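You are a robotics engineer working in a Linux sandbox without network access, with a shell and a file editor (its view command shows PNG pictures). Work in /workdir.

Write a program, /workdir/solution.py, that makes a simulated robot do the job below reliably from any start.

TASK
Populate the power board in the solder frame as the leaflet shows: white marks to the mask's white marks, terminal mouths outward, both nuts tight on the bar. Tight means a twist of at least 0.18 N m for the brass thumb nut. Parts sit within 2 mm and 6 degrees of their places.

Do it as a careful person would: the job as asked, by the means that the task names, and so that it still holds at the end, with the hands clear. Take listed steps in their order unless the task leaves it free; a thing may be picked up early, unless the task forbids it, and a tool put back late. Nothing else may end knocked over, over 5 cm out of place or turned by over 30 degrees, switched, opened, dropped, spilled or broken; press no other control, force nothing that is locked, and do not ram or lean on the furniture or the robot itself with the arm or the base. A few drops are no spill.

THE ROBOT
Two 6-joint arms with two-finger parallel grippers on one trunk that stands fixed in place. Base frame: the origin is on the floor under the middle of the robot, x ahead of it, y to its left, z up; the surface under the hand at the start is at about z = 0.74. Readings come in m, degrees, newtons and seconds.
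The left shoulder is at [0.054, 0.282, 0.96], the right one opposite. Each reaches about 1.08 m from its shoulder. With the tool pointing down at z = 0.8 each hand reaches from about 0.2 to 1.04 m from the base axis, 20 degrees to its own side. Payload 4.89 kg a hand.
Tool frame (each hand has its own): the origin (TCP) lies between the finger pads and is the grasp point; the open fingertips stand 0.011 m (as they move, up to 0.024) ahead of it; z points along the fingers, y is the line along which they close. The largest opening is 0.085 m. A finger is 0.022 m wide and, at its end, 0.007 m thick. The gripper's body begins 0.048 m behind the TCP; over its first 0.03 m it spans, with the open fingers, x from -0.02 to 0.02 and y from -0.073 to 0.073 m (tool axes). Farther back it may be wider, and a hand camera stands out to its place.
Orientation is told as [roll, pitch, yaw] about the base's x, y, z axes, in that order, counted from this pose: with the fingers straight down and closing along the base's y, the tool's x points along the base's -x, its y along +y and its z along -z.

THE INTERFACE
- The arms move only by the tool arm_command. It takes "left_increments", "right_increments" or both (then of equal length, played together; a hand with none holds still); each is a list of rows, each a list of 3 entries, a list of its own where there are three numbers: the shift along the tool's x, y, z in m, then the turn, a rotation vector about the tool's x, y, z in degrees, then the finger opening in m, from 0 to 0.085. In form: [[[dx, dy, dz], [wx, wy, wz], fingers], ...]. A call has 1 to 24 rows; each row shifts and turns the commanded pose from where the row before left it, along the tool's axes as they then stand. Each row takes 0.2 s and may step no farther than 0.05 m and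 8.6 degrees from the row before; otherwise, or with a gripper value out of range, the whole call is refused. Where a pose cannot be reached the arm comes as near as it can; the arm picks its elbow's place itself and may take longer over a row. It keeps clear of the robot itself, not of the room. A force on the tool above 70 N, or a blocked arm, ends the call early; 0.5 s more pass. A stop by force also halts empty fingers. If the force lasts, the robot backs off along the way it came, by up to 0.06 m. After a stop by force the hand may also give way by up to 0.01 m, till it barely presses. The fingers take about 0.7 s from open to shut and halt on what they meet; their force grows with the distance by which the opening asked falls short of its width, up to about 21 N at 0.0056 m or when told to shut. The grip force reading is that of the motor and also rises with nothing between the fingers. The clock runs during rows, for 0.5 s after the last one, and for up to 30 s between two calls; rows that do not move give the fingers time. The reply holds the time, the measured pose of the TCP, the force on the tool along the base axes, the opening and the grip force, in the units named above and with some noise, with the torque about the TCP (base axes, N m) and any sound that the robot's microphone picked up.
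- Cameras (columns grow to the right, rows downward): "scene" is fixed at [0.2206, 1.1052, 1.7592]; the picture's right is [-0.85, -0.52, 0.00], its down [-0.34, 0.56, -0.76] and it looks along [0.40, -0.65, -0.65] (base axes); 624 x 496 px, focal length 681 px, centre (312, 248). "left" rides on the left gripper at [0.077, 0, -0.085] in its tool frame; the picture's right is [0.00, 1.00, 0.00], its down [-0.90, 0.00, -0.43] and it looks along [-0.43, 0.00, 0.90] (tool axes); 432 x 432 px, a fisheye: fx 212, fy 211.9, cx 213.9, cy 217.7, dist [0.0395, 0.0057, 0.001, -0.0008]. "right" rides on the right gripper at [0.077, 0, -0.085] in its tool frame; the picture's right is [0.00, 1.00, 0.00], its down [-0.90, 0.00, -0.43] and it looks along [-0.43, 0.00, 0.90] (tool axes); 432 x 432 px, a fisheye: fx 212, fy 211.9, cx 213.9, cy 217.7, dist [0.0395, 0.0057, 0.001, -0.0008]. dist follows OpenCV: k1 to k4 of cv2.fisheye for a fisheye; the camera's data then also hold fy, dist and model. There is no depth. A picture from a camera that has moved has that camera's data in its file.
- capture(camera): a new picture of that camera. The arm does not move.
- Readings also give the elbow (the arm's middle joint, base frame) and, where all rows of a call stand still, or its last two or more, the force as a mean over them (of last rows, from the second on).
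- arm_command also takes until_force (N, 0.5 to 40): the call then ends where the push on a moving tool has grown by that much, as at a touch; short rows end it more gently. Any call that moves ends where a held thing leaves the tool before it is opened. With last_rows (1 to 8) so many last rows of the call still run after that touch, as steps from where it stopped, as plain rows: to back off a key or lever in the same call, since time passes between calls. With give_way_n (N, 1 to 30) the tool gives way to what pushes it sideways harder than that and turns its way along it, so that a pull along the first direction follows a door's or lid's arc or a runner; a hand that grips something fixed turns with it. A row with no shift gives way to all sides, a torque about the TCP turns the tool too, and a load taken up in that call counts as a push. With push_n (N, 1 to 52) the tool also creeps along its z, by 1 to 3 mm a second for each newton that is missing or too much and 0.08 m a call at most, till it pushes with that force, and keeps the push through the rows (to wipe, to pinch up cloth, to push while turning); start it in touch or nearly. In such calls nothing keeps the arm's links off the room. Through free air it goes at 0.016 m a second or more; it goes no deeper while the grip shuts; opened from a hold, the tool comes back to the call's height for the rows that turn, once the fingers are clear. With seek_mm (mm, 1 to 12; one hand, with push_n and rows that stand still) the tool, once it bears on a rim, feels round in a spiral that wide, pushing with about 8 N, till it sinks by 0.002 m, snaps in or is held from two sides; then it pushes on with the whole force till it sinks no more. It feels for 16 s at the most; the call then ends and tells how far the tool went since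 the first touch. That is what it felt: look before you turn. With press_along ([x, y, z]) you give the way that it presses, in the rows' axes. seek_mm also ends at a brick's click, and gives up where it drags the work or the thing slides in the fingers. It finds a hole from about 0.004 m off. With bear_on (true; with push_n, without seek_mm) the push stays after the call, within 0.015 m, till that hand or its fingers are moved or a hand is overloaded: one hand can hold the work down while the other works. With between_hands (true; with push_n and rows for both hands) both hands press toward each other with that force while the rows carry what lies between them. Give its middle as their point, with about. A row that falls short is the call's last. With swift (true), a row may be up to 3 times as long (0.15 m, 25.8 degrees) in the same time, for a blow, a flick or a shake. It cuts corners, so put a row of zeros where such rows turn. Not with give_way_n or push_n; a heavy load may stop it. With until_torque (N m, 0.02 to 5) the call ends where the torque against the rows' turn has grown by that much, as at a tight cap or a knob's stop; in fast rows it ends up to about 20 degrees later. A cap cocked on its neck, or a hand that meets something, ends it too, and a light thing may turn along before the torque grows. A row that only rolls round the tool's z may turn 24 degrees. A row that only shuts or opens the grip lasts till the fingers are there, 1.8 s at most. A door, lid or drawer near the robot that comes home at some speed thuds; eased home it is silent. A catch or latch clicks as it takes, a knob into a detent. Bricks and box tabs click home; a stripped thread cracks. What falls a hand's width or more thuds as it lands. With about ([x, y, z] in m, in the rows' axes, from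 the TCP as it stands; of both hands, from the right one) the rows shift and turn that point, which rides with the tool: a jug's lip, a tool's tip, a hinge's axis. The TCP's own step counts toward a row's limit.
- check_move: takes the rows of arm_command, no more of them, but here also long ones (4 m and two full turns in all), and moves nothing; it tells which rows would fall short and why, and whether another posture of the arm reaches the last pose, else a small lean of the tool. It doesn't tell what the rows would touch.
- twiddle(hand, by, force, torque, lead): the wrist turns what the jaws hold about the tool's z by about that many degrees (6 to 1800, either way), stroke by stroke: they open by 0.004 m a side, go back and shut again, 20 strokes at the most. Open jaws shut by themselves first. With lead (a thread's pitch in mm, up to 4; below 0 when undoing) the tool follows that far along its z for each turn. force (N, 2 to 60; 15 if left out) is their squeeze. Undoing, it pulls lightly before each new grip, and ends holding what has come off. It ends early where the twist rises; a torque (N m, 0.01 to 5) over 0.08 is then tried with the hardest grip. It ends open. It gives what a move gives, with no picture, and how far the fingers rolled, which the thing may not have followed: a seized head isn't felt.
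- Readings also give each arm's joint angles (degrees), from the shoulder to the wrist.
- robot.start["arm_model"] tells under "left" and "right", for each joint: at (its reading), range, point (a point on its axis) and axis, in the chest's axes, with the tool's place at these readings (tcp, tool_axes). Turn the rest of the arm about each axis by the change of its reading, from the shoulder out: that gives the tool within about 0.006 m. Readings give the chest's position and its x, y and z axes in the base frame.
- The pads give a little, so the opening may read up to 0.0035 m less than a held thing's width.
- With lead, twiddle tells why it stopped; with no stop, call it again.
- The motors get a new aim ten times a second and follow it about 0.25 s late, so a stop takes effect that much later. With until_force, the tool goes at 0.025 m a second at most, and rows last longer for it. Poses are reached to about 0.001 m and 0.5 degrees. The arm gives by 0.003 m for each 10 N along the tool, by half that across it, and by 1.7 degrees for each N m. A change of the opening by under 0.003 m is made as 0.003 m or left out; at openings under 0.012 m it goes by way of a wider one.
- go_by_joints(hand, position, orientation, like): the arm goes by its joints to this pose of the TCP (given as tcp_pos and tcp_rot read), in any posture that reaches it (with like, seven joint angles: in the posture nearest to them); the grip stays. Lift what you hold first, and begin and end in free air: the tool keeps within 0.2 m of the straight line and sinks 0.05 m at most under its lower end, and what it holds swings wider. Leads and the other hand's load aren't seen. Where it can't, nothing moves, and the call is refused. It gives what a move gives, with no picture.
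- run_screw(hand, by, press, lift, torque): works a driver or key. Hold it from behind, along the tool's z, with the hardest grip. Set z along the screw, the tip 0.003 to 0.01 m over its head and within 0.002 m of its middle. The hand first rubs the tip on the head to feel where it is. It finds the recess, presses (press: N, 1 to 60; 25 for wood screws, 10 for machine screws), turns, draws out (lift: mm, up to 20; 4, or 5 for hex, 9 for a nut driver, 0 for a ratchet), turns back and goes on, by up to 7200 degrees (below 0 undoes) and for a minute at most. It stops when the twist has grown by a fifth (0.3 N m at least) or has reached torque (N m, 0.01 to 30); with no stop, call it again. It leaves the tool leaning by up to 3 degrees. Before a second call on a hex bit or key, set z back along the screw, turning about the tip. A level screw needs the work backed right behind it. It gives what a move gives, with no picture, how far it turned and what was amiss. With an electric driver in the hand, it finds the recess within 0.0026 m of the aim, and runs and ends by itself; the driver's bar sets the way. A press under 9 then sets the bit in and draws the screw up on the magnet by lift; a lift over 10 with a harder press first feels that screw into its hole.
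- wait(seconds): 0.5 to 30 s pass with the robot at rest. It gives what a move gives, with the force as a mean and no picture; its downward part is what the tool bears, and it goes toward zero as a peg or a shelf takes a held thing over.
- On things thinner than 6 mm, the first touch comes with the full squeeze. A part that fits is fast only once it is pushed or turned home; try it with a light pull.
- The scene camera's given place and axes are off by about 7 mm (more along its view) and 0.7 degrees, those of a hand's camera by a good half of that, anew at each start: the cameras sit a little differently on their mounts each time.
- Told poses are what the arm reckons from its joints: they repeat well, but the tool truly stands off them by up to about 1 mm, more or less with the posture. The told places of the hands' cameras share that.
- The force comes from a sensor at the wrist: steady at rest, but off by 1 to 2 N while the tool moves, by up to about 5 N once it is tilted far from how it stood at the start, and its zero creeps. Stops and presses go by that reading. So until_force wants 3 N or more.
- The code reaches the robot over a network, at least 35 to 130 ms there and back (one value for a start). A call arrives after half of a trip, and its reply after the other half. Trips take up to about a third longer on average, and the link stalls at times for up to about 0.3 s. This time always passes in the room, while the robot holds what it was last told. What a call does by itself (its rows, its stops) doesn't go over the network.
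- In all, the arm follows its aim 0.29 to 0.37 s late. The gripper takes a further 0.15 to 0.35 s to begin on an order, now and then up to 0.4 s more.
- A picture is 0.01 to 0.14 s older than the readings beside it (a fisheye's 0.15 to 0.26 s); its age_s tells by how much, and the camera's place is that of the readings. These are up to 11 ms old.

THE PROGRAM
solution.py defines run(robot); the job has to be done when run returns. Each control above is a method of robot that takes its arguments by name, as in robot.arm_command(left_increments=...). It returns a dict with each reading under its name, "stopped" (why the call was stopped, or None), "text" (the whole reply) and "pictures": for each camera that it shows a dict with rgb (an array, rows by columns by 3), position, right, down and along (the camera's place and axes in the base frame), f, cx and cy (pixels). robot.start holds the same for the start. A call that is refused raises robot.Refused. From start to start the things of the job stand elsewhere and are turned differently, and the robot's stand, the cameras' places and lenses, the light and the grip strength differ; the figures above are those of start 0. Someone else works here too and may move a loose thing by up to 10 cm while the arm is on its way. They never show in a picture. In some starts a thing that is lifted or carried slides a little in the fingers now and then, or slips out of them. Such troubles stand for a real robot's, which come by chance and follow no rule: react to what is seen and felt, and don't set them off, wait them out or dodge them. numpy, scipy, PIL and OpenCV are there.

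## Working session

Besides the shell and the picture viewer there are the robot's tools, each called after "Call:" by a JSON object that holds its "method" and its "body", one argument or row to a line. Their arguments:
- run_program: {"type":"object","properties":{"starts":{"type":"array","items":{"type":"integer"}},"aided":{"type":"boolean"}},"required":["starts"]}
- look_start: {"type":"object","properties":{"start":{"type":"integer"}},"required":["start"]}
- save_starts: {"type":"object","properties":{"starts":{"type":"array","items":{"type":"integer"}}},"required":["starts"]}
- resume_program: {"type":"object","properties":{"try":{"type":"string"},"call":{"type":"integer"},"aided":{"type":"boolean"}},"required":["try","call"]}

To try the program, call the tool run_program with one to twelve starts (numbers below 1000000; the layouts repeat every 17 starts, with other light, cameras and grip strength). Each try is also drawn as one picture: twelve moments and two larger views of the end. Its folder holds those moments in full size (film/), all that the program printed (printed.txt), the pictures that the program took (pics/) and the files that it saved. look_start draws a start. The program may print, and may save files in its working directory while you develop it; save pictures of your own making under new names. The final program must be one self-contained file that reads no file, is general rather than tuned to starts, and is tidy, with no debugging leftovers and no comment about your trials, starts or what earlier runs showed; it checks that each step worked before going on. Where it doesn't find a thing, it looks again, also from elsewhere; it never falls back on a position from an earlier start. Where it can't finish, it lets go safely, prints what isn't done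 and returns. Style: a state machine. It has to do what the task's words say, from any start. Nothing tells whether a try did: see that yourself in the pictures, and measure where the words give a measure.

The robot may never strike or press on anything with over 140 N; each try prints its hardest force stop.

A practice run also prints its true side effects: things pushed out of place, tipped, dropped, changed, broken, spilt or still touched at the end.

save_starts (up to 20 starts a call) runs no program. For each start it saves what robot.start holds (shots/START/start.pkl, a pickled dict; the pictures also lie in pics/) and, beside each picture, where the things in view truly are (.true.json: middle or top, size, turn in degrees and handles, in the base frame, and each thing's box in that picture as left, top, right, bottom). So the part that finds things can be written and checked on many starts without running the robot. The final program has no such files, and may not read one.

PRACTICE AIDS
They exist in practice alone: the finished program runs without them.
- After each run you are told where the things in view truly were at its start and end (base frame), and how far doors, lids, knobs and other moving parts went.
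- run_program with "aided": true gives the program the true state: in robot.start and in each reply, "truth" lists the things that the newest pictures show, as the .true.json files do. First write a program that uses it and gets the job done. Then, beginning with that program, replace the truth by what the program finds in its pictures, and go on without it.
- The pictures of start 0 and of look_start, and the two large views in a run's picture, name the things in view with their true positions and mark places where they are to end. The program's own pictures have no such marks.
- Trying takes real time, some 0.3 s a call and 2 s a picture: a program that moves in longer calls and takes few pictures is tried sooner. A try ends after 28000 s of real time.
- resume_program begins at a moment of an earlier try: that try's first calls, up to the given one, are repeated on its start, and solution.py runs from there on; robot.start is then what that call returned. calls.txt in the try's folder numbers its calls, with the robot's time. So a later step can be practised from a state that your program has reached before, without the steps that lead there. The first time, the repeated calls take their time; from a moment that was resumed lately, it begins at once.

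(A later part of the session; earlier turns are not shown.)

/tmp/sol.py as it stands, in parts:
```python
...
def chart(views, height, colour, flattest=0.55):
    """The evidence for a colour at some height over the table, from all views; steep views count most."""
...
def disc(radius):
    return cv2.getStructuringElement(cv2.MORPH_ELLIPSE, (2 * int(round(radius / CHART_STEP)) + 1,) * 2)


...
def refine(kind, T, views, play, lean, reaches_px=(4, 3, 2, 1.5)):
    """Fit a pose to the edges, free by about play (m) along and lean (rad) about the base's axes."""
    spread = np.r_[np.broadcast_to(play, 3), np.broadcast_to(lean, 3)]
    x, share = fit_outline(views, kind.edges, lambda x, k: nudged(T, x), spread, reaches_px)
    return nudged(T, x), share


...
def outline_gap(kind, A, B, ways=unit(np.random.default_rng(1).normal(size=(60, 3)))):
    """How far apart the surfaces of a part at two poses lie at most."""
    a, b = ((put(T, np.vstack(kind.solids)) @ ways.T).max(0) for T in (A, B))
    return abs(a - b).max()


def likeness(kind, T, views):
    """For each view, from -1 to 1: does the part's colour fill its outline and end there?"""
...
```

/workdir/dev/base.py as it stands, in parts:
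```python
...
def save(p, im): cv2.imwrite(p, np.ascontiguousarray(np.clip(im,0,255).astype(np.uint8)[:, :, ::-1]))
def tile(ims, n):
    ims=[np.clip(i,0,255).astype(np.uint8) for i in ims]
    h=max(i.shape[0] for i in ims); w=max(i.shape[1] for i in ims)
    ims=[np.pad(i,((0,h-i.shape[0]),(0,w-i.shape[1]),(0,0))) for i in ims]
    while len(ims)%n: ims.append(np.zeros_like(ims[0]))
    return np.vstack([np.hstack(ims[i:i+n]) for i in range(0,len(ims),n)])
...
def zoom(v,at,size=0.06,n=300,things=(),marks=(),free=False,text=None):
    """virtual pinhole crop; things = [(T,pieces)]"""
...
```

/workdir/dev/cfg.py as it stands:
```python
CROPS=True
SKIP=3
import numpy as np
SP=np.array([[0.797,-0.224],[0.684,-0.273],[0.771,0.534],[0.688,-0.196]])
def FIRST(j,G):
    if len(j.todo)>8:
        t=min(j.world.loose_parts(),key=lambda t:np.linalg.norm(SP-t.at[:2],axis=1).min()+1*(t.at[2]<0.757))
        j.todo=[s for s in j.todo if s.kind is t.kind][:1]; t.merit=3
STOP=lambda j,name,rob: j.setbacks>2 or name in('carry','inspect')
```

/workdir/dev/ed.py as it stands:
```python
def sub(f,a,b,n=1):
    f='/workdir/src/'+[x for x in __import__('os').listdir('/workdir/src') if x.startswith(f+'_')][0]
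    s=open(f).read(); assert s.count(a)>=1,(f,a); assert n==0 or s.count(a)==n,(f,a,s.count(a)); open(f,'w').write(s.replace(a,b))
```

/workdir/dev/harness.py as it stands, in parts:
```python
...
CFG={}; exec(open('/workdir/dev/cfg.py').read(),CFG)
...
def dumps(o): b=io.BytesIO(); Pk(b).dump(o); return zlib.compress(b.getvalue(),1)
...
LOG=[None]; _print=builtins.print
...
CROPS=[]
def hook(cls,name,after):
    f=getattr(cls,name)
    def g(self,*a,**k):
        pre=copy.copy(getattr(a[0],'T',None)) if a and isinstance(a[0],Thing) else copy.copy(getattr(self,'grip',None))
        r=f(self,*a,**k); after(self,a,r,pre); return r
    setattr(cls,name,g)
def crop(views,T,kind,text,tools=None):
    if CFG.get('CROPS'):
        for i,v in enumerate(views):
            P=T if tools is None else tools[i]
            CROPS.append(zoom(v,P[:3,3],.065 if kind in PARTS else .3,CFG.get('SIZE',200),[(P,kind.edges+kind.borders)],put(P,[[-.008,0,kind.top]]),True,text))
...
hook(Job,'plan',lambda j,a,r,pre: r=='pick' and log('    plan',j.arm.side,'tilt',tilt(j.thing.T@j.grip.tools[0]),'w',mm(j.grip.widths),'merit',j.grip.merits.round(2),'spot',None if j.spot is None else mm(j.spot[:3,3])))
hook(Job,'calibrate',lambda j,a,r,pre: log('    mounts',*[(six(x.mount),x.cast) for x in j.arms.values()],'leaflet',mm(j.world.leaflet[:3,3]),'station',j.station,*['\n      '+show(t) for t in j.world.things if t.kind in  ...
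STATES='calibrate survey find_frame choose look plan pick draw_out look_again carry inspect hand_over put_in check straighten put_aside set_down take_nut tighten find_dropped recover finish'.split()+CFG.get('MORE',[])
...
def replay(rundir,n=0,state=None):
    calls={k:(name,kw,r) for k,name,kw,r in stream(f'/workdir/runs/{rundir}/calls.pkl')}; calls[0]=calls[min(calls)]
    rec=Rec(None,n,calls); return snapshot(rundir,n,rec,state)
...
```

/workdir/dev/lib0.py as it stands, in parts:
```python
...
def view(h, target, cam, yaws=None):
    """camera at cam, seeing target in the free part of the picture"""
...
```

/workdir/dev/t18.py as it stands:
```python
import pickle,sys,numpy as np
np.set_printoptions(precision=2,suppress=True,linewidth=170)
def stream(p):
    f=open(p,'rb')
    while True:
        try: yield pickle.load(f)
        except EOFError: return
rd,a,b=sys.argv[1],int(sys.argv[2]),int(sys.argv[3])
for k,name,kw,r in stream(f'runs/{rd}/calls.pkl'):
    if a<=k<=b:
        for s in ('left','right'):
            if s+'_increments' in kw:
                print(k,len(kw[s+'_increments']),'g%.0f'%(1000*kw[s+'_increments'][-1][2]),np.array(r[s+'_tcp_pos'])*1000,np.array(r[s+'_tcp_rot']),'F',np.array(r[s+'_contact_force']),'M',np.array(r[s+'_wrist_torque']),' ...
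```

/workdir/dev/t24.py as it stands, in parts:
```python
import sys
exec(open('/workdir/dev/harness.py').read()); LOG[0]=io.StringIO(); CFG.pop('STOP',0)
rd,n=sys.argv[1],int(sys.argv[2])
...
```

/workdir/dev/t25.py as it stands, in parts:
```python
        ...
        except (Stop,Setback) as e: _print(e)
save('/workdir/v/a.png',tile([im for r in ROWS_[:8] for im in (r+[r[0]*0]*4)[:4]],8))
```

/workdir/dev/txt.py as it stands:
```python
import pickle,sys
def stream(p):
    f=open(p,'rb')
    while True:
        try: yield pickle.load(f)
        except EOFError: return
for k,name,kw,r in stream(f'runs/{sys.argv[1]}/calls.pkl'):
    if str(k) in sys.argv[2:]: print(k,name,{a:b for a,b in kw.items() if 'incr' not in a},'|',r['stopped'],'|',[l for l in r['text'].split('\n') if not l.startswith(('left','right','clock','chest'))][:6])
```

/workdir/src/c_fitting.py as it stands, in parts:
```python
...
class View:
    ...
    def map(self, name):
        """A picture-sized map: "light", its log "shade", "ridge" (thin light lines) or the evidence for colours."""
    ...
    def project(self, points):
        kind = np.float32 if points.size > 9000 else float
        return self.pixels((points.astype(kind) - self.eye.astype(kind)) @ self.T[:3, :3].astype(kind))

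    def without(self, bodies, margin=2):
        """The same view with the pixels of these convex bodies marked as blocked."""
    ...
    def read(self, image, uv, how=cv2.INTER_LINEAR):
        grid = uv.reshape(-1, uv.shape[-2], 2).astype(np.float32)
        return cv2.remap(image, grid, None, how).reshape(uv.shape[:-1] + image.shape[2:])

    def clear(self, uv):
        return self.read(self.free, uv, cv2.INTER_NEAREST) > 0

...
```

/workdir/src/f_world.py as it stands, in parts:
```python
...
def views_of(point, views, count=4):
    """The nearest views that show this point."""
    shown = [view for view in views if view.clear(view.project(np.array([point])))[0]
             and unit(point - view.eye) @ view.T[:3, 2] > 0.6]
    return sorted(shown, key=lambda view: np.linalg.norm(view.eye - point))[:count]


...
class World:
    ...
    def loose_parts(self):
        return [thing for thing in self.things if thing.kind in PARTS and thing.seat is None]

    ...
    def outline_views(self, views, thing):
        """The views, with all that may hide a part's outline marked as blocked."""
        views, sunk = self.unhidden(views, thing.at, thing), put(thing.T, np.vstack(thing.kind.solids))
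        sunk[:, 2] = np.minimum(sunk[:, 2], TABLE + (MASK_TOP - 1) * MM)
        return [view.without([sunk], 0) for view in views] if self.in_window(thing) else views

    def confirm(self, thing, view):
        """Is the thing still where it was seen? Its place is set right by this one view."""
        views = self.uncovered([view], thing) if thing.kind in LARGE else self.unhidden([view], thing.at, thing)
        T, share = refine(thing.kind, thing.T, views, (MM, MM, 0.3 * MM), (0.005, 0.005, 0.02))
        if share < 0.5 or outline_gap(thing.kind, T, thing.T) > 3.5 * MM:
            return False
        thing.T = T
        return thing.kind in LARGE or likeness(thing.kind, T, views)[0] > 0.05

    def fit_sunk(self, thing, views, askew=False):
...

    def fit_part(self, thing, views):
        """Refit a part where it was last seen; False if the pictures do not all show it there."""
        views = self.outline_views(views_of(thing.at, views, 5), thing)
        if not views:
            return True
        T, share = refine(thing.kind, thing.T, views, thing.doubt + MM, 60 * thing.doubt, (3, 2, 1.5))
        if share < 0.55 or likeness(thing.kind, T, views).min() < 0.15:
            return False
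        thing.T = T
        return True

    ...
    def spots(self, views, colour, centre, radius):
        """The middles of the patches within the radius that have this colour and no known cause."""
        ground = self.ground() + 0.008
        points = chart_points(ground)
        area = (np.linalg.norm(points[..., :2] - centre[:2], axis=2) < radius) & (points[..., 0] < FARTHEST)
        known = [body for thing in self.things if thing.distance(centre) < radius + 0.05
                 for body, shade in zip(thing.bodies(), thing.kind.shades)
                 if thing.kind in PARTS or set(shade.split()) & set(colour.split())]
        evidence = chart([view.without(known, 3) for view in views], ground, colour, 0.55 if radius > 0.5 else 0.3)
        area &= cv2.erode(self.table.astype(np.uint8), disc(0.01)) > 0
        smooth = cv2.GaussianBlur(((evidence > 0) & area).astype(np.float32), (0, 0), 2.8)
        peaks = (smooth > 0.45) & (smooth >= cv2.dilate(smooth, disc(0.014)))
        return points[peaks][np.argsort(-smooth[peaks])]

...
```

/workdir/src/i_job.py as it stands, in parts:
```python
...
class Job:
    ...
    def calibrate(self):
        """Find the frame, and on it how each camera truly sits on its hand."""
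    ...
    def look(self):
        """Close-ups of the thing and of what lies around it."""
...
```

Call:
{"method": "run_program", "body": {
  "starts": [4,7,11,16],
  "aided": true
}}

```text
start 4: the program ran to its end; ended at 197 s after 83 calls; force stops 0; side effects: pb relay is still touched; picture: runs/024_start4/film.png
truly, at the start (base frame, m): solder frame middle [0.895, 0.15, 0.769], turned -90.0 degrees; blue transformer middle [1.045, 0.265, 0.756], turned 60.0 degrees; large black capacitor middle [1.021, 0.341, 0.752], turned 162.0 degrees; large black capacitor middle [0.678, -0.159, 0.753], turned 24.0 degrees; upright copper choke middle [0.854, -0.178, 0.757], turned -78.0 degrees; red film capacitor middle [0.857, -0.064, 0.746], turned -127.0 degrees; red film capacitor middle [0.654, 0.375, 0.746], turned -160.0 degrees; purple capacitor middle [1.03, -0.005, 0.749], turned -6.0 degrees; purple capacitor middle [0.678, 0.097, 0.749], turned -52.0 degrees; black relay middle [0.698, 0.287, 0.753], turned 91.0 degrees; black relay middle [0.797, -0.224, 0.76], turned 158.0 degrees; grey terminal block middle [0.662, 0.441, 0.747], turned 17.0 degrees; grey terminal block middle [0.659, -0.071, 0.747], turned -41.0 degrees; bare power board middle [0.969, 0.483, 0.757], turned -74.0 degrees; brown placement mask middle [0.994, -0.165, 0.757], turned -118.0 degrees; blue hold-down bar middle [0.767, 0.177, 0.747], turned -90.0 degrees
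truly, at the end (base frame, m): solder frame middle [0.895, 0.15, 0.769], turned -90.0 degrees; blue transformer middle [1.045, 0.265, 0.756], turned 60.0 degrees; large black capacitor middle [1.021, 0.341, 0.752], turned 162.0 degrees; large black capacitor middle [0.661, -0.166, 0.753], turned 24.0 degrees; upright copper choke middle [0.854, -0.178, 0.757], turned -78.0 degrees; red film capacitor middle [0.857, -0.064, 0.746], turned -127.0 degrees; red film capacitor middle [0.654, 0.375, 0.746], turned -160.0 degrees; purple capacitor middle [1.03, -0.005, 0.749], turned -6.0 degrees; purple capacitor middle [0.678, 0.097, 0.749], turned -52.0 degrees; black relay middle [0.698, 0.287, 0.753], turned 91.0 degrees; black relay middle [0.796, -0.225, 0.825], turned 159.0 degrees; grey terminal block middle [0.662, 0.441, 0.747], turned 17.0 degrees; grey terminal block middle [0.659, -0.071, 0.747], turned -41.0 degrees; bare power board middle [0.969, 0.483, 0.757], turned -74.0 degrees; brown placement mask middle [0.994, -0.165, 0.757], turned -118.0 degrees; blue hold-down bar middle [0.767, 0.177, 0.747], turned -90.0 degrees
left ['relay'] setbacks 1 {} real 378 cpu 104

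start 7: the program ran to its end; ended at 157 s after 66 calls; force stops 0; side effects: pb transformer is still touched; picture: runs/024_start7/film.png
truly, at the start (base frame, m): solder frame middle [0.872, 0.061, 0.769], turned -86.0 degrees; blue transformer middle [0.608, 0.38, 0.756], turned 166.0 degrees; large black capacitor middle [0.632, 0.254, 0.752], turned 17.0 degrees; large black capacitor middle [0.639, -0.089, 0.753], turned 13.0 degrees; upright copper choke middle [0.627, -0.237, 0.748], turned 130.0 degrees; red film capacitor middle [0.598, -0.282, 0.746], turned 136.0 degrees; red film capacitor middle [0.649, 0.215, 0.746], turned 24.0 degrees; purple capacitor middle [0.684, -0.273, 0.763], turned -120.0 degrees; purple capacitor middle [0.731, 0.514, 0.749], turned -43.0 degrees; black relay middle [0.633, 0.175, 0.753], turned 28.0 degrees; black relay middle [0.674, 0.024, 0.753], turned -137.0 degrees; grey terminal block middle [0.941, 0.274, 0.747], turned -178.0 degrees; grey terminal block middle [0.709, -0.404, 0.747], turned 36.0 degrees; bare power board middle [0.925, 0.434, 0.757], turned 128.0 degrees; brown placement mask middle [0.929, -0.362, 0.757], turned -164.0 degrees; blue hold-down bar middle [0.738, 0.084, 0.747], turned -97.0 degrees
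truly, at the end (base frame, m): solder frame middle [0.872, 0.061, 0.769], turned -86.0 degrees; blue transformer middle [0.608, 0.379, 0.828], turned 165.0 degrees; large black capacitor middle [0.632, 0.254, 0.752], turned 17.0 degrees; large black capacitor middle [0.639, -0.089, 0.753], turned 13.0 degrees; upright copper choke middle [0.627, -0.237, 0.748], turned 130.0 degrees; red film capacitor middle [0.598, -0.282, 0.746], turned 136.0 degrees; red film capacitor middle [0.649, 0.215, 0.746], turned 24.0 degrees; purple capacitor middle [0.684, -0.273, 0.763], turned -120.0 degrees; purple capacitor middle [0.731, 0.514, 0.749], turned -43.0 degrees; black relay middle [0.633, 0.175, 0.753], turned 28.0 degrees; black relay middle [0.674, 0.024, 0.753], turned -137.0 degrees; grey terminal block middle [0.941, 0.274, 0.747], turned -178.0 degrees; grey terminal block middle [0.709, -0.404, 0.747], turned 36.0 degrees; bare power board middle [0.925, 0.434, 0.757], turned 128.0 degrees; brown placement mask middle [0.929, -0.362, 0.757], turned -164.0 degrees; blue hold-down bar middle [0.738, 0.084, 0.747], turned -97.0 degrees
left ['transformer'] setbacks 0 {} real 306 cpu 79

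start 11: the program ran to its end; ended at 184 s after 83 calls; force stops 0; side effects: pb transformer is still touched; picture: runs/024_start11/film.png
truly, at the start (base frame, m): solder frame middle [0.895, 0.186, 0.769], turned 87.0 degrees; blue transformer middle [0.771, 0.534, 0.763], turned 83.0 degrees; large black capacitor middle [0.633, 0.43, 0.752], turned 87.0 degrees; large black capacitor middle [0.65, 0.029, 0.753], turned 23.0 degrees; upright copper choke middle [0.666, -0.253, 0.753], turned 54.0 degrees; red film capacitor middle [0.614, -0.201, 0.746], turned -52.0 degrees; red film capacitor middle [0.768, 0.157, 0.746], turned 163.0 degrees; purple capacitor middle [0.729, -0.278, 0.749], turned -50.0 degrees; purple capacitor middle [0.654, 0.59, 0.749], turned -55.0 degrees; black relay middle [0.626, 0.512, 0.753], turned 13.0 degrees; black relay middle [0.863, -0.027, 0.753], turned 108.0 degrees; grey terminal block middle [0.622, 0.348, 0.747], turned -11.0 degrees; grey terminal block middle [0.754, 0.035, 0.747], turned -136.0 degrees; bare power board middle [0.941, 0.547, 0.757], turned 8.0 degrees; brown placement mask middle [0.93, -0.272, 0.757], turned -123.0 degrees; blue hold-down bar middle [0.71, 0.15, 0.747], turned -90.0 degrees
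truly, at the end (base frame, m): solder frame middle [0.895, 0.186, 0.769], turned 87.0 degrees; blue transformer middle [0.772, 0.534, 0.829], turned 84.0 degrees; large black capacitor middle [0.633, 0.43, 0.752], turned 87.0 degrees; large black capacitor middle [0.65, 0.029, 0.753], turned 23.0 degrees; upright copper choke middle [0.666, -0.253, 0.753], turned 54.0 degrees; red film capacitor middle [0.614, -0.201, 0.746], turned -52.0 degrees; red film capacitor middle [0.768, 0.157, 0.746], turned 163.0 degrees; purple capacitor middle [0.729, -0.278, 0.749], turned -50.0 degrees; purple capacitor middle [0.654, 0.59, 0.749], turned -55.0 degrees; black relay middle [0.626, 0.512, 0.753], turned 13.0 degrees; black relay middle [0.863, -0.027, 0.753], turned 108.0 degrees; grey terminal block middle [0.622, 0.348, 0.747], turned -11.0 degrees; grey terminal block middle [0.754, 0.035, 0.747], turned -136.0 degrees; bare power board middle [0.941, 0.547, 0.757], turned 8.0 degrees; brown placement mask middle [0.93, -0.272, 0.757], turned -123.0 degrees; blue hold-down bar middle [0.71, 0.15, 0.747], turned -90.0 degrees
left ['transformer'] setbacks 1 {} real 357 cpu 94

start 16: the program ran to its end; ended at 193 s after 77 calls; force stops 0; side effects: none; picture: runs/024_start16/film.png
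truly, at the start (base frame, m): solder frame middle [0.84, -0.027, 0.769], turned -93.0 degrees; blue transformer middle [0.823, 0.463, 0.756], turned -160.0 degrees; large black capacitor middle [0.813, 0.335, 0.752], turned -90.0 degrees; large black capacitor middle [0.747, -0.423, 0.753], turned 20.0 degrees; upright copper choke middle [0.688, -0.196, 0.765], turned -69.0 degrees; red film capacitor middle [0.669, -0.422, 0.746], turned 97.0 degrees; red film capacitor middle [0.731, 0.411, 0.746], turned -19.0 degrees; purple capacitor middle [0.973, -0.191, 0.749], turned 88.0 degrees; purple capacitor middle [0.71, 0.16, 0.749], turned -19.0 degrees; black relay middle [0.756, 0.5, 0.753], turned -47.0 degrees; black relay middle [0.617, -0.295, 0.753], turned 137.0 degrees; grey terminal block middle [0.633, -0.041, 0.747], turned 79.0 degrees; grey terminal block middle [0.778, -0.461, 0.747], turned 43.0 degrees; bare power board middle [1.012, 0.329, 0.757], turned 6.0 degrees; brown placement mask middle [0.94, -0.361, 0.757], turned 169.0 degrees; blue hold-down bar middle [0.69, -0.029, 0.747], turned 91.0 degrees
truly, at the end (base frame, m): solder frame middle [0.84, -0.027, 0.769], turned -93.0 degrees; blue transformer middle [0.823, 0.463, 0.756], turned -160.0 degrees; large black capacitor middle [0.813, 0.335, 0.752], turned -90.0 degrees; large black capacitor middle [0.747, -0.423, 0.753], turned 20.0 degrees; upright copper choke middle [0.688, -0.196, 0.765], turned -69.0 degrees; red film capacitor middle [0.669, -0.422, 0.746], turned 97.0 degrees; purple capacitor middle [0.973, -0.191, 0.749], turned 88.0 degrees; purple capacitor middle [0.71, 0.16, 0.749], turned -19.0 degrees; black relay middle [0.756, 0.5, 0.753], turned -47.0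 degrees; black relay middle [0.617, -0.295, 0.753], turned 137.0 degrees; grey terminal block middle [0.633, -0.041, 0.747], turned 79.0 degrees; grey terminal block middle [0.778, -0.461, 0.747], turned 43.0 degrees; bare power board middle [1.012, 0.329, 0.757], turned 6.0 degrees; brown placement mask middle [0.94, -0.361, 0.757], turned 169.0 degrees; blue hold-down bar middle [0.69, -0.029, 0.747], turned 91.0 degrees; brass thumb nut middle [0.626, -0.131, 0.748], turned -123.0 degrees
left [] setbacks 0 {} real 380 cpu 123
```

```bash
cd /workdir; for s in 4 11 16; do echo == $s; sed -n '/CHOOSE/,$p' runs/024_start$s/log.txt | grep -v identify | cut -c1-200 | head -32; done;  grep identify runs/024_start7/log.txt | cut -c1-150; grep "identify" runs/024_start16/log.txt | cut -c1-150; grep -E "MISS|WRONG|ERR|choose" /tmp/reg1.txt | cut -c1-220; wc -l /tmp/reg1.txt
```

```text
== 4
#51 t93 CHOOSE relay
#51 t93 LOOK relay
#60 t145 PLAN relay
    plan right tilt 2 w [14.] merit [1.5] spot [760.  -10.  755.8]
#60 t145 PICK relay
    confirm True [ 0.5  0.4 -0.2]
    feel short -0.4
    shut True gap 14.0 width 14.0 F [ 0.  -1.1  2.2]
#65 t166 DRAW_OUT relay
    #68 left {'until_force': 4.0} F[1.0, -1.8, 1.1] row 4 (left hand): the force on the tool changed by as much as was asked; the commanded pose now lies on the row's line, as far along as the tool go
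    feel short 19.1
    pull 0 [ 2.   1.  -3.1] [-0.2  -0.07  0.11] 0.7813 [-2.1 -1.6 20.5]
    pull 1 [ 1.8  2.1 -6.1] [-0.28  0.02 -0.03] 0.7814 [-2.1 -1.6 20.5]
    pull 2 [ 2.2 -0.1 -7.4] [-0.2  -0.02 -0.35] 0.782 [-2.1 -1.6 20.5]
    pull 3 [  1.4   0.2 -12.6] [-0.07  0.07  0.16] 0.7828 [-2.1 -1.6 20.5]
    pull 4 [  1.2   1.6 -14.2] [-0.09  0.13  0.2 ] 0.7849 [-2.1 -1.6 20.5]
    pull 5 [  1.9  -0.1 -14.9] [-0.17 -0.17 -0.41] 0.7863 [-2.1 -1.6 20.5]
    pull 6 [  2.6  -2.6 -13.7] [-0.02 -0.13 -0.49] 0.7877 [-2.1 -1.6 20.5]
    pull 7 [  1.9  -0.7 -13.5] [-0.04 -0.04 -0.31] 0.7894 [-2.1 -1.6 20.5]
    pull 8 [  2.6  -1.4 -15.2] [-0.24 -0.17 -0.33] 0.7904 [-2.1 -1.6 20.5]
    pull 9 [  1.2   1.3 -15.3] [-0.16 -0.1  -0.31] 0.7919 [-2.1 -1.6 20.5]
Setback in state draw_out: the arm fell short
#82 t195 RECOVER relay
STOP stop rule
== 11
#51 t92 CHOOSE transformer
#51 t92 LOOK transformer
#59 t136 PLAN transformer
    plan left tilt 2 w [33.] merit [1.5] spot None
#59 t136 PICK transformer
    confirm True [ 0.3  0.1 -0.1]
    feel short 0.3
    shut True gap 33.2 width 33.0 F [ 0.5 -0.7  0.3]
#64 t152 DRAW_OUT transformer
    #68 right {'until_force': 4.0} F[0.0, 1.6, 0.4] row 5 (right hand): the force on the tool changed by as much as was asked; the commanded pose now lies on the row's line, as far along as the tool g
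    feel short 11.9
    pull 0 [ 3.   3.5 -0.4] [0.17 0.23 0.02] 0.7937 [-1.  -0.8 19.8]
    pull 1 [ 0.5  2.3 -0.5] [-0.63  1.03 -0.49] 0.7947 [-1.  -0.8 19.8]
    pull 2 [ 2.8  3.4 -6.1] [ 0.29 -0.07  0.08] 0.7952 [-1.  -0.8 19.8]
    pull 3 [ 2.7  1.8 -6.2] [-0.01 -0.18  0.23] 0.7969 [-1.  -0.8 19.8]
    pull 4 [ 1.3  1.  -6.8] [-0.01 -0.17  0.18] 0.7984 [-1.  -0.8 19.8]
    pull 5 [ 1.   0.4 -7.7] [ 0.02 -0.15  0.18] 0.7998 [-1.  -0.8 19.8]
    pull 6 [ 1.6  0.7 -7.2] [-0.03 -0.05  0.17] 0.801 [-1.  -0.8 19.8]
    pull 7 [ 1.3  0.5 -7.5] [ 0.02 -0.12  0.17] 0.8031 [-1.  -0.8 19.8]
    pull 8 [ 1.5 -0.2 -7.2] [ 0.07 -0.15  0.2 ] 0.8043 [-1.  -0.8 19.8]
    pull 9 [-0.2 -0.5 -6. ] [ 0.08  0.13 -0.32] 0.8054 [-1.  -0.8 19.8]
Setback in state draw_out: the arm fell short
#82 t182 RECOVER transformer
STOP stop rule
== 16
#52 t96 CHOOSE choke
#52 t96 LOOK choke
#60 t140 CHOOSE choke
#60 t140 LOOK choke
#68 t161 CHOOSE choke
#68 t161 LOOK choke
#76 t182 CHOOSE choke
STOP SKIPPED choke
#76 t182 CHOOSE []
#76 t182 FINISH choke
    identify red [648. 216.] film capacitor@[647. 218. 746.] z[-0.38  0.93 -0.  ] x[-0.93 -0.38 -0.  ] m1.29 s0.4
    identify red [ 602. -286.] film capacitor@[ 597. -285.  746.] z[-0.71 -0.71 -0.  ] x[ 0.71 -0.71  0.  ] m1.77 s1.0
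    identify purple [732. 512.] purple capacitor@[733. 514. 749.] z[-0.72 -0.69 -0.  ] x[ 0.69 -0.72  0.02] m1.13 s0.0
    identify blue [606. 380.] transformer@[610. 380. 758.] z[-0.  0.  1.] x[-0.97  0.23 -0.  ] m1.34 s0.1
    identify brass [670. 110.] nut@[669. 112. 751.] z[-0. -0. -1.] x[ 1.    0.02 -0.  ] m1.48 s0.0
    identify brass [616.  44.] nut@[617.  44. 751.] z[-0. -0.  1.] x[ 1.   -0.01  0.  ] m1.34 s0.0
    identify brass [792.  62.] None
    identify black [634. 260.] large capacitor@[633. 252. 752.] z[ 0.29 -0.96 -0.  ] x[ 0.91  0.28 -0.29] m1.39 s0.2
    identify black [ 630. -236.] choke@[ 625. -239.  747.] z[-0.77 -0.6  -0.22] x[ 0.62 -0.78 -0.04] m1.54 s9.0
    identify black [644. -98.] large capacitor@[639. -87. 753.] z[-0.22  0.97  0.  ] x[ 0.66  0.15 -0.73] m1.34 s0.6
    identify black [1034. -586.] None
    identify black [ 996. -586.] None
    identify black [668.  18.] relay@[675.  23. 755.] z[0. 0. 1.] x[-0.7  -0.72  0.  ] m1.36 s0.1
    identify grey [874. 448.] None
    identify grey [ 710. -406.] terminal@[ 710. -407.  748.] z[ 0.62 -0.78 -0.  ] x[0.78 0.62 0.  ] m1.73 s0.4
    identify grey [942. 276.] terminal@[943. 276. 748.] z[-0.02  1.   -0.  ] x[-1.   -0.02  0.  ] m1.43 s0.0
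    identify grey [632. 174.] None
    identify blue [610. 380.] transformer@[608. 379. 758.] z[0. 0. 1.] x[-0.97  0.23  0.  ] m1.63 s1.0
    identify red [730. 408.] film capacitor@[730. 408. 746.] z[-0.3  -0.95 -0.  ] x[-0.95  0.3   0.  ] m1.57 s0.7
    identify red [ 666. -422.] film capacitor@[ 666. -422.  746.] z[-0.99 -0.12 -0.  ] x[ 0.12 -0.99 -0.  ] m1.76 s0.9
    identify purple [ 974. -190.] purple capacitor@[ 974. -191.  748.] z[ 1.   -0.05 -0.  ] x[0.05 0.99 0.1 ] m1.80 s0.3
    identify purple [712. 162.] purple capacitor@[711. 163. 749.] z[ 0.28  0.96 -0.  ] x[ 0.96 -0.28 -0.04] m1.39 s0.1
    identify blue [818. 462.] transformer@[823. 462. 758.] z[0. 0. 1.] x[-0.93 -0.36  0.  ] m1.33 s0.6
    identify brass [640. 146.] nut@[641. 149. 751.] z[-0.  0.  1.] x[1.   0.03 0.  ] m1.59 s0.1
    identify brass [ 626. -130.] nut@[ 626. -130.  751.] z[-0. -0.  1.] x[ 1.   -0.03  0.  ] m1.62 s0.3
    identify brass [760. -14.] None
    identify black [796. 332.] large capacitor@[813. 334. 753.] z[ 1.   -0.02  0.  ] x[-0.02 -0.93 -0.36] m1.26 s0.1
    identify black [ 690. -192.] choke@[ 687. -195.  767.] z[-0.  0.  1.] x[ 0.33 -0.95  0.  ] m1.40 s9.0
    identify black [ 756. -424.] large capacitor@[ 747. -426.  752.] z[ 0.31 -0.95 -0.  ] x[ 0.87  0.29 -0.39] m1.56 s0.2
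    identify black [756. 498.] relay@[756. 498. 756.] z[-0. -0.  1.] x[ 0.67 -0.74  0.  ] m1.25 s0.5
    identify black [986. 348.] None
    identify black [ 616. -292.] relay@[ 618. -294.  756.] z[-0. -0.  1.] x[-0.72  0.69 -0.  ] m1.16 s0.3
    identify black [1008.  332.] None
    identify black [ 778. -634.] None
    identify black [1048.  636.] None
    identify black [ 600. -632.] None
    identify black [1008.  332.] None
    identify grey [ 780. -464.] terminal@[ 778. -462.  747.] z[ 0.66 -0.75 -0.  ] x[0.75 0.66 0.  ] m1.47 s0.4
    identify grey [636. -40.] terminal@[635. -41. 748.] z[ 0.98 -0.2  -0.  ] x[0.2  0.98 0.  ] m1.44 s0.5
    identify black [ 690. -196.] choke@[ 688. -196.  767.] z[-0. -0.  1.] x[-0.38  0.93  0.  ] m1.31 s9.0
    identify black [ 690. -194.] choke@[ 688. -196.  767.] z[0. 0. 1.] x[-0.39  0.92 -0.  ] m1.32 s9.0
    identify black [ 690. -196.] choke@[ 688. -196.  767.] z[ 0. -0.  1.] x[-0.38  0.92  0.  ] m1.30 s9.0
0 /tmp/reg1.txt
```

```bash
cd /workdir; ls runs/024_start4/film; python3 dev/t18.py 024_start4 64 83;  python3 dev/txt.py 024_start4 69 80 81 82 | cut -c1-700; ps aux | grep vis.py | head -3
```

```text
00_0s.png
01_14s.png
02_25s.png
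03_37s.png
04_57s.png
05_72s.png
06_78s.png
07_90s.png
08_136s.png
09_161s.png
10_181s.png
11_197s.png
64 11 g26 [ 797.5 -223.   781.1] [ -1.8  -0.9 -21.2] F [-0.4 -0.5  0.3] M [ 0.07 -0.05  0.  ] 25.9 
65 2 g0 [ 797.5 -223.3  781.5] [ -1.7  -0.8 -21. ] F [ 0.  -1.1  2.2] M [-0.08  0.11  0.06] 14.0 
66 17 g0 [ 742.2 -110.8  835.5] [ -0.2 -49.8 -59.9] F [ 0.2 -1.8  1.6] M [0.35 0.17 0.14] 0.0 
67 2 g0 [ 764.9 -150.6  778.6] [ -0.2 -49.8 -59.9] F [ 0.8 -2.1  1.1] M [0.32 0.18 0.13] 0.0 
68 10 g0 [ 766.8 -153.9  776.2] [ -0.2 -49.9 -59.9] F [ 1.  -1.8  1.1] M [0.33 0.19 0.08] 0.0 S
69 5 g0 [ 766.7 -153.4  774.9] [  0.2 -50.9 -60.3] F [-2.1 -1.6 20.5] M [0.19 0.17 0.05] 0.0 
70 2 g0 [ 797.2 -222.8  781.3] [ -2.4  -1.2 -20.9] F [ 2.   1.  -3.1] M [-0.2  -0.07  0.11] 14.4 
71 2 g0 [ 797.2 -223.1  781.4] [ -2.4  -1.1 -21. ] F [ 1.8  2.1 -6.1] M [-0.28  0.02 -0.03] 14.4 
72 2 g0 [ 797.1 -223.3  782. ] [ -2.3  -1.1 -21.1] F [ 2.2 -0.1 -7.4] M [-0.2  -0.02 -0.35] 14.4 
73 2 g0 [ 797.5 -223.2  782.8] [ -2.2  -1.  -21.1] F [  1.4   0.2 -12.6] M [-0.07  0.07  0.16] 14.4 
74 2 g0 [ 797.8 -223.2  784.9] [ -2.1  -1.  -21. ] F [  1.2   1.6 -14.2] M [-0.09  0.13  0.2 ] 14.4 
75 2 g0 [ 797.9 -223.3  786.3] [ -2.1  -1.  -21.3] F [  1.9  -0.1 -14.9] M [-0.17 -0.17 -0.41] 14.4 
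76 2 g0 [ 798.  -223.6  787.7] [ -2.   -1.1 -21.7] F [  2.6  -2.6 -13.7] M [-0.02 -0.13 -0.49] 14.4 
77 2 g0 [ 798.2 -223.9  789.4] [ -2.   -1.  -21.6] F [  1.9  -0.7 -13.5] M [-0.04 -0.04 -0.31] 14.4 
78 2 g0 [ 797.8 -223.8  790.4] [ -2.3  -1.3 -21.6] F [  2.6  -1.4 -15.2] M [-0.24 -0.17 -0.33] 14.4 
79 2 g0 [ 797.9 -223.5  791.9] [ -2.2  -1.2 -21.6] F [  1.2   1.3 -15.3] M [-0.16 -0.1  -0.31] 14.4 
80 6 g0 [ 736.3 -100.7  818. ] [ -0.2 -49.9 -59.9] F [ 0.8 -1.7  1.2] M [0.31 0.18 0.08] 0.0 
81 18 g0 [549.6 481.  990.6] [-0.3 -0.1  0.1] F [ 0.5 -0.4  0. ] M [0.08 0.07 0.  ] 0.0 
82 3 g0 [549.5 480.6 990.5] [-0.1  0.1  0.1] F [ 0.5 -0.1 -0.1] M [0.03 0.05 0.01] 0.0 
83 6 g0 [ 797.7 -223.8  851.5] [ -1.9  -1.  -21.1] F [-0.3  0.4 -0.3] M [-0.05 -0.04 -0.02] 14.4 
69 arm_command {'push_n': 20, 'press_along': [0.764921400918432, 0.0022484110598056106, 0.6441197055398088], 'bear_on': True} | None | []
80 arm_command {} | None | []
81 arm_command {} | None | []
82 arm_command {} | None | []
agent     7203  0.0  0.0   4320  2640 ?        S    02:36   0:00 grep vis.py
```

View /workdir/runs/024_start4/film.png

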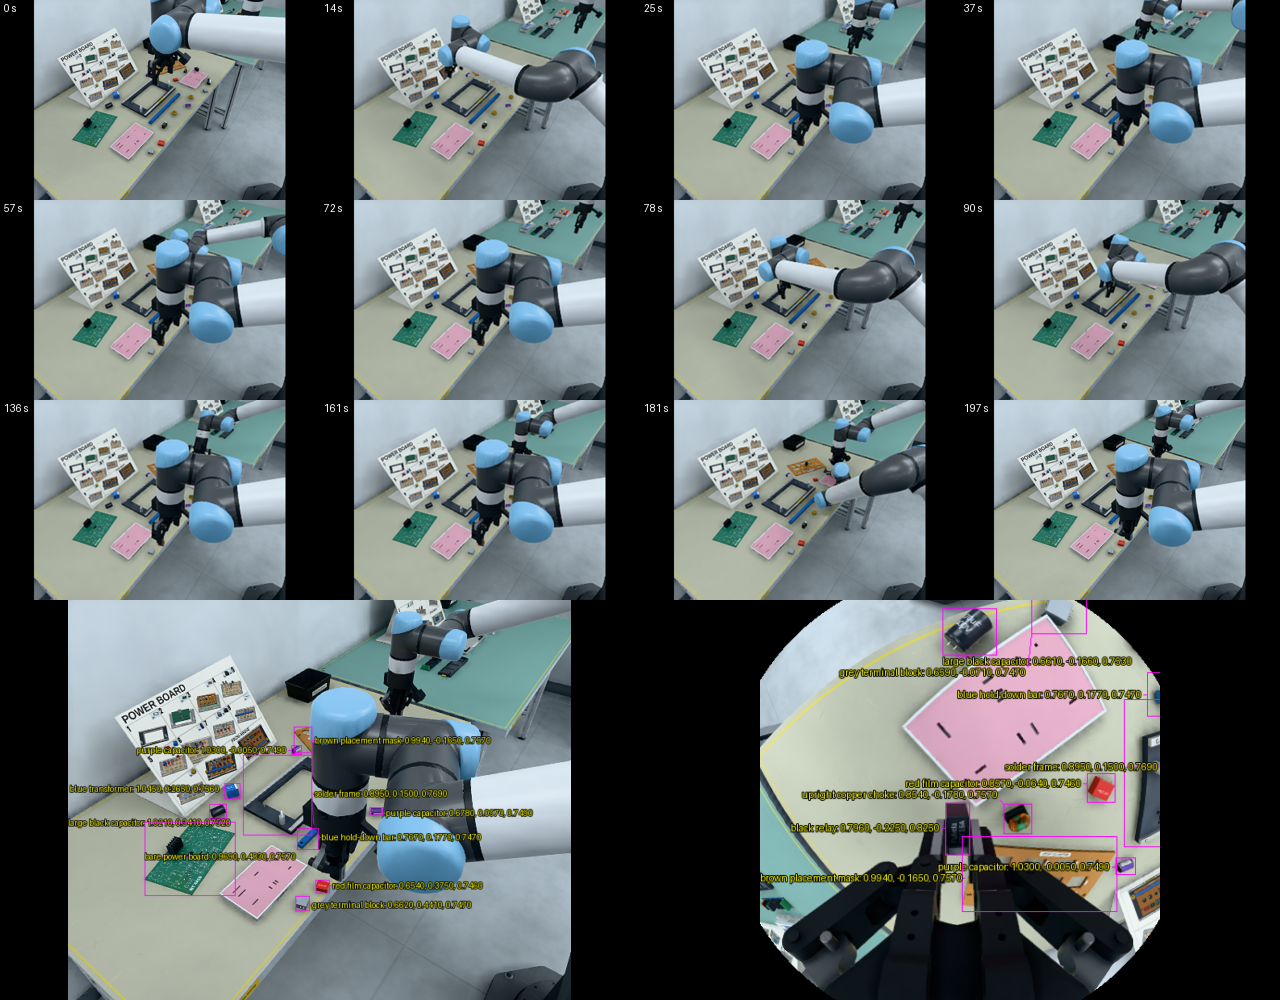

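```bash
cd /workdir; cat > /tmp/t.py <<'P'
exec(open('/workdir/dev/harness.py').read()); LOG[0]=io.StringIO(); CFG.pop('FIRST'); CFG.pop('STOP'); CFG.pop('SKIP')
j=replay('024_start16',52,'look')
def h(w,a,r,pre):
    t=a[0]; views=w.outline_views(views_of(t.at,a[1],5),t); T,share=refine(t.kind,t.T,views,t.doubt+MM,60*t.doubt,(3,2,1.5))
    _print(r,share,likeness(t.kind,T,views)); CROPS.clear(); crop(views,T,t.kind,'fp')
hook(World,'fit_part',h)
j.look()
ims=list(CROPS)
j=replay('024_start7',0,'calibrate')
V=[]
_ts=Job.take_stock
def ts(j,views): V.extend(views); _ts(j,views)
Job.take_stock=ts
j.calibrate()
p=np.array([.684,-.273,.766])
for v in views_of(p,V,4): ims.append(zoom(v,p,.065,200)); _print(v.read(v.map('purple'),v.project(p[None])),v.read(v.rgb,v.project(p[None])))
p=np.array([.633,.175,.756])
for v in views_of(p,V,4): ims.append(zoom(v,p,.065,200))
save('/workdir/v/a.png',tile(ims,4))
pickle.dump(dumps((j,V)),open('/tmp/jv7.pkl','wb'))
P
python3 /tmp/t.py; sed -n 1,110p src/c_fitting.py
```

```text
False 0.5246842709529277 [0.664 0.618 0.744 0.714]
[-1.] [[48.757 56.245 61.707]]
[1.] [[ 69.454  37.659 103.146]]
[1.] [[71.666 46.29  93.161]]

# ---------------------------------------------------------------- pictures and outline fitting


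def hull_order(points):
    return cv2.convexHull(np.asarray(points, np.float32), returnPoints=False).ravel()


def along_loop(corners, step, trim=0.0):
    """Evenly spread points on a closed line, and the line's direction at each."""
    span = np.roll(corners, -1, 0) - corners
    length = np.linalg.norm(span, axis=1)
    ends = np.cumsum(length)
    s = np.arange(step / 2, ends[-1], step)
    k = np.searchsorted(ends, s)
    rest = ends[k] - s
    keep = (length[k] < 4 * trim) | (np.minimum(rest, length[k] - rest) >= trim)
    way = unit(span[k])
    return (corners[k] + way * (length[k] - rest)[:, None])[keep], way[keep]


def hull_seen_from(corners, eye):
    """The corners of a convex body that make up its outline, in order."""
    ahead = unit(corners.mean(0) - eye)
    side = unit(np.cross(ahead, [0.6, 0.48, 0.64] if abs(ahead @ [0.6, 0.48, 0.64]) < 0.9 else X))
    ray = corners - eye
    depth = np.maximum(ray @ ahead, 1e-3)
    return corners[hull_order(1000 * np.c_[ray @ side, ray @ np.cross(ahead, side)] / depth[:, None])]


class Body:
    """A convex body, told by its corners; its edges in a picture are its outline."""

    def __init__(self, corners, tone=None, step=0.8):
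        self.corners, self.tone, self.step = corners * MM, tone, step * MM

    def edges(self, eye):
        points, way = along_loop(hull_seen_from(self.corners, eye), self.step, 1.2 * MM)
        outward = unit(np.cross(way, points - eye))
        return points, way, outward * np.sign(np.sum(outward * (points - self.corners.mean(0)), 1))[:, None]


class Rim:
    """The edge of a plate or of a hole in it; levels are the (outward step, height) of its profile."""

    def __init__(self, outline, levels, tone, hole=False, step=2.5):
        self.points, self.way = along_loop(np.c_[outline, np.zeros(len(outline))] * MM, step * MM, 1.2 * MM)
        self.outward = np.cross(self.way, Z) * (-1 if hole else 1)
        self.levels, self.tone = np.array(levels, float) * MM, tone

    def edges(self, eye):
        ray = eye - self.points - self.levels[0, 1] * Z
        slope = np.sum(ray * self.outward, 1) / np.maximum(ray[:, 2], 1e-3)
        level = self.levels[np.argmax(self.levels[:, 0] - slope[:, None] * self.levels[:, 1], 1)]
        return self.points + self.outward * level[:, :1] + Z * level[:, 1:], self.way, self.outward


def oblong(width, depth, at=(0, 0)):
    return np.array([[-1, -1], [1, -1], [1, 1], [-1, 1]]) * [width / 2, depth / 2] + at


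def circle(diameter, at=(0, 0)):
    return around(np.arange(0, 360, 7.5))[:, :2] * diameter / 2 + at


TABLE_COLOUR = np.array([190.0, 190.0, 169.0])


def all_of(*terms):
    return np.clip(np.minimum.reduce(terms), -1, 1)


def colour_evidence(rgb, name):
    """From -1 to 1: how surely each pixel of a balanced picture has one of the named colours.

    A name that ends in "?" is that of a print: it counts neither for a pixel nor against it.
    """
    r, g, b = np.moveaxis(rgb + 10, -1, 0)
    warm, cool, light = np.log(r / g), np.log(b / g), np.maximum(np.maximum(r, g), b) - 10
    rules = dict(
        table=lambda: all_of((0.075 - np.hypot(warm, cool + 0.115)) / 0.025, (light - 80) / 20),
        white=lambda: all_of((0.13 - abs(warm)) / 0.04, (0.11 - abs(cool - 0.05)) / 0.03, (light - 110) / 25),
        grey=lambda: all_of((0.13 - abs(cool - warm - 0.14)) / 0.06, (0.11 - abs(warm + 0.06)) / 0.04,
                            (light - 50) / 25),
        black=lambda: all_of((92 - light) / 25, (0.5 - abs(warm)) / 0.15, (0.6 - abs(cool)) / 0.15),
        slate=lambda: all_of((135 - light) / 25, (0.45 - abs(warm)) / 0.1, (0.25 - abs(cool - 0.15)) / 0.08),
        red=lambda: all_of((warm - 0.52) / 0.15, (cool + 0.45) / 0.15, (0.3 - cool) / 0.15),
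        pink=lambda: all_of((0.17 - abs(warm - 0.29)) / 0.06, (0.13 - abs(cool - 0.09)) / 0.05, (light - 110) / 25),
        purple=lambda: all_of((cool - 0.3) / 0.12, (warm - 0.02) / 0.1, (light - 45) / 20),
        blue=lambda: all_of((cool - 0.2) / 0.08, (-0.17 - warm) / 0.12, (light - 70) / 20),
        green=lambda: all_of((-0.22 - warm) / 0.12, (0.08 - cool) / 0.08, (light - 55) / 20),
        orange=lambda: all_of((warm - 0.2) / 0.08, (-0.25 - cool) / 0.12, (cool + 0.35 + 2.2 * warm) / 0.2),
        coil=lambda: all_of((np.maximum(warm, 0) - cool - 0.24) / 0.08,
                            np.maximum((0.26 - warm) / 0.08, (130 - light) / 20), (0.6 - warm - 0.4 * cool) / 0.15),
        brass=lambda: all_of((-0.28 - 2.4 * abs(warm - 0.12) - cool) / 0.15, (light - 55) / 20))
    return np.maximum.reduce([0.6 * rules[word[:-1]]() - 0.4 if word.endswith("?") else rules[word]()
                              for word in name.split()]).astype(np.float32)


class View:
    """One picture of a hand camera with its pose, and the part of it that nothing blocks."""

    def __init__(self, picture, mount=np.eye(4)):
        self.rgb = picture["rgb"].astype(np.float32)
        self.maps = {}
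        u, _, vt = np.linalg.svd(np.array([picture[k] for k in ("right", "down", "along")], float).T)
        self.told = pose(u @ vt, picture["position"])
        self.focal = float(picture["f"]), float(picture["fy"])
        self.middle = float(picture["cx"]), float(picture["cy"])
        self.bend = [float(k) for k in picture["dist"]]
```

View /workdir/v/a.png

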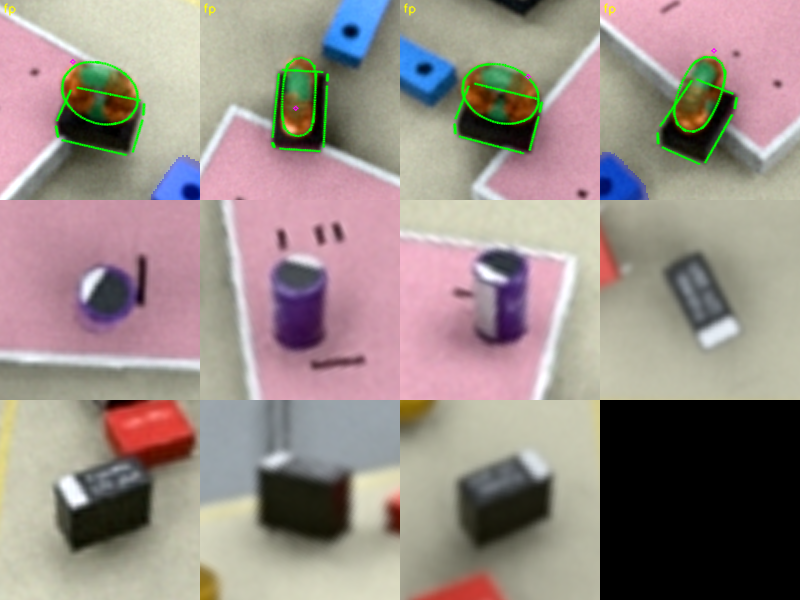

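```bash
cd /workdir; python3 - <<'P'
exec(open('/workdir/dev/ed.py').read())
sub('f','''        if share < 0.55 or likeness(thing.kind, T, views).min() < 0.15:
            return False
''','''        looks = likeness(thing.kind, T, views).min()
        if share + 0.2 * looks < 0.57 or looks < 0.15:
            return False
''')
sub('f','''        if share < 0.5 or outline_gap(thing.kind, T, thing.T) > 3.5 * MM:
            return False
        thing.T = T
        return thing.kind in LARGE or likeness(thing.kind, T, views)[0] > 0.05
''','''        looks = 0.1 if thing.kind in LARGE else likeness(thing.kind, T, views)[0]
        if share + 0.2 * looks < 0.52 or looks < 0.05 or outline_gap(thing.kind, T, thing.T) > 3.5 * MM:
            return False
        thing.T = T
        return True
''')
sub('f','''        evidence = chart([view.without(known, 3) for view in views], ground, colour, 0.55 if radius > 0.5 else 0.3)
        area &= cv2.erode(self.table.astype(np.uint8), disc(0.01)) > 0
        smooth = cv2.GaussianBlur(((evidence > 0) & area).astype(np.float32), (0, 0), 2.8)
''','''        views = [view.without(known, 3) for view in views]
        area &= cv2.erode(self.table.astype(np.uint8), disc(0.01)) > 0
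        shown = [chart(views, ground + lift, colour, 0.55 if radius > 0.5 else 0.3) > 0 for lift in (0.0, 0.012)]
        smooth = np.max([cv2.GaussianBlur((layer & area).astype(np.float32), (0, 0), 2.8) for layer in shown], 0)
''')
P
cat dev/t23.py; time python3 dev/t23.py 024_start7 024_start16 024_start4 024_start11 2>&1 | cut -c1-250
```

```text
# replay calibrate with the present code
import sys
exec(open('/workdir/dev/harness.py').read()); LOG[0]=io.StringIO(); CFG.pop('STOP',0)
for rd in sys.argv[1:]:
    j=replay(rd,0,'calibrate'); t=time.time()
    try: print_=j.calibrate()
    except (Stop,Setback) as e: print_=str(e)
    _print(rd,print_,'%.0fs'%(time.time()-t),[(t.kind.name[:4],round(t.merit,2)) for t in j.world.things])
024_start7 choose 49s [('fram', 1.0), ('foam', 1.0), ('foam', 1.0), ('bar', 1.0), ('mask', 1.0), ('boar', 1.0), ('film', np.float64(1.29)), ('film', np.float64(1.77)), ('purp', np.float64(1.13)), ('tran', np.float64(1.34)), ('nut', np.float64(1.48)),
024_start16 choose 66s [('fram', 1.0), ('foam', 1.0), ('foam', 1.0), ('bar', 1.0), ('mask', 1.0), ('boar', 1.0), ('film', np.float64(1.57)), ('film', np.float64(1.76)), ('purp', np.float64(1.8)), ('purp', np.float64(1.39)), ('tran', np.float64(1.33))
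024_start4 choose 72s [('fram', 1.0), ('foam', 1.0), ('foam', 1.0), ('bar', 1.0), ('mask', 1.0), ('boar', 1.0), ('film', np.float64(1.76)), ('film', np.float64(1.47)), ('purp', np.float64(1.35)), ('purp', np.float64(1.43)), ('tran', np.float64(1.71))
024_start11 choose 60s [('fram', 1.0), ('foam', 1.0), ('foam', 1.0), ('bar', 1.0), ('mask', 1.0), ('boar', 1.0), ('film', np.float64(1.63)), ('film', np.float64(1.85)), ('purp', np.float64(1.13)), ('purp', np.float64(1.49)), ('tran', np.float64(1.29)
real	4m7.985s
user	4m9.300s
sys	0m1.709s
```

```bash
cd /workdir; cat > dev/t23.py <<'P'
# replay calibrate with the present code
import sys
exec(open('/workdir/dev/harness.py').read()); LOG[0]=io.StringIO(); CFG.pop('STOP',0)
for rd in sys.argv[1:]:
    j=replay(rd,0,'calibrate'); t=time.time()
    try: print_=j.calibrate()
    except (Stop,Setback) as e: print_=str(e)
    _print(rd,print_,'%.0fs'%(time.time()-t),{k.name:len(j.world.all(k))-n for k,n in {**PARTS,**LARGE}.items() if len(j.world.all(k))!=n},'low',[(t.kind.name[:5],round(float(t.merit),2)) for t in j.world.loose_parts() if t.merit<1.15],'identify calls',LOG[0].getvalue().count('identify')); LOG[0]=io.StringIO()
P
(python3 dev/t23.py 024_start7 024_start16 > /tmp/a1.txt 2>&1 &) ; python3 dev/t23.py 024_start4 024_start11; sleep 5; cat /tmp/a1.txt
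```

```text
024_start4 choose 71s {} low [('relay', 1.01)] identify calls 21
024_start11 choose 62s {} low [('purpl', 1.13), ('large', 1.13)] identify calls 21
024_start7 choose 50s {'purple capacitor': -1, 'relay': -1} low [('purpl', 1.13)] identify calls 18
024_start16 choose 67s {} low [] identify calls 24
```

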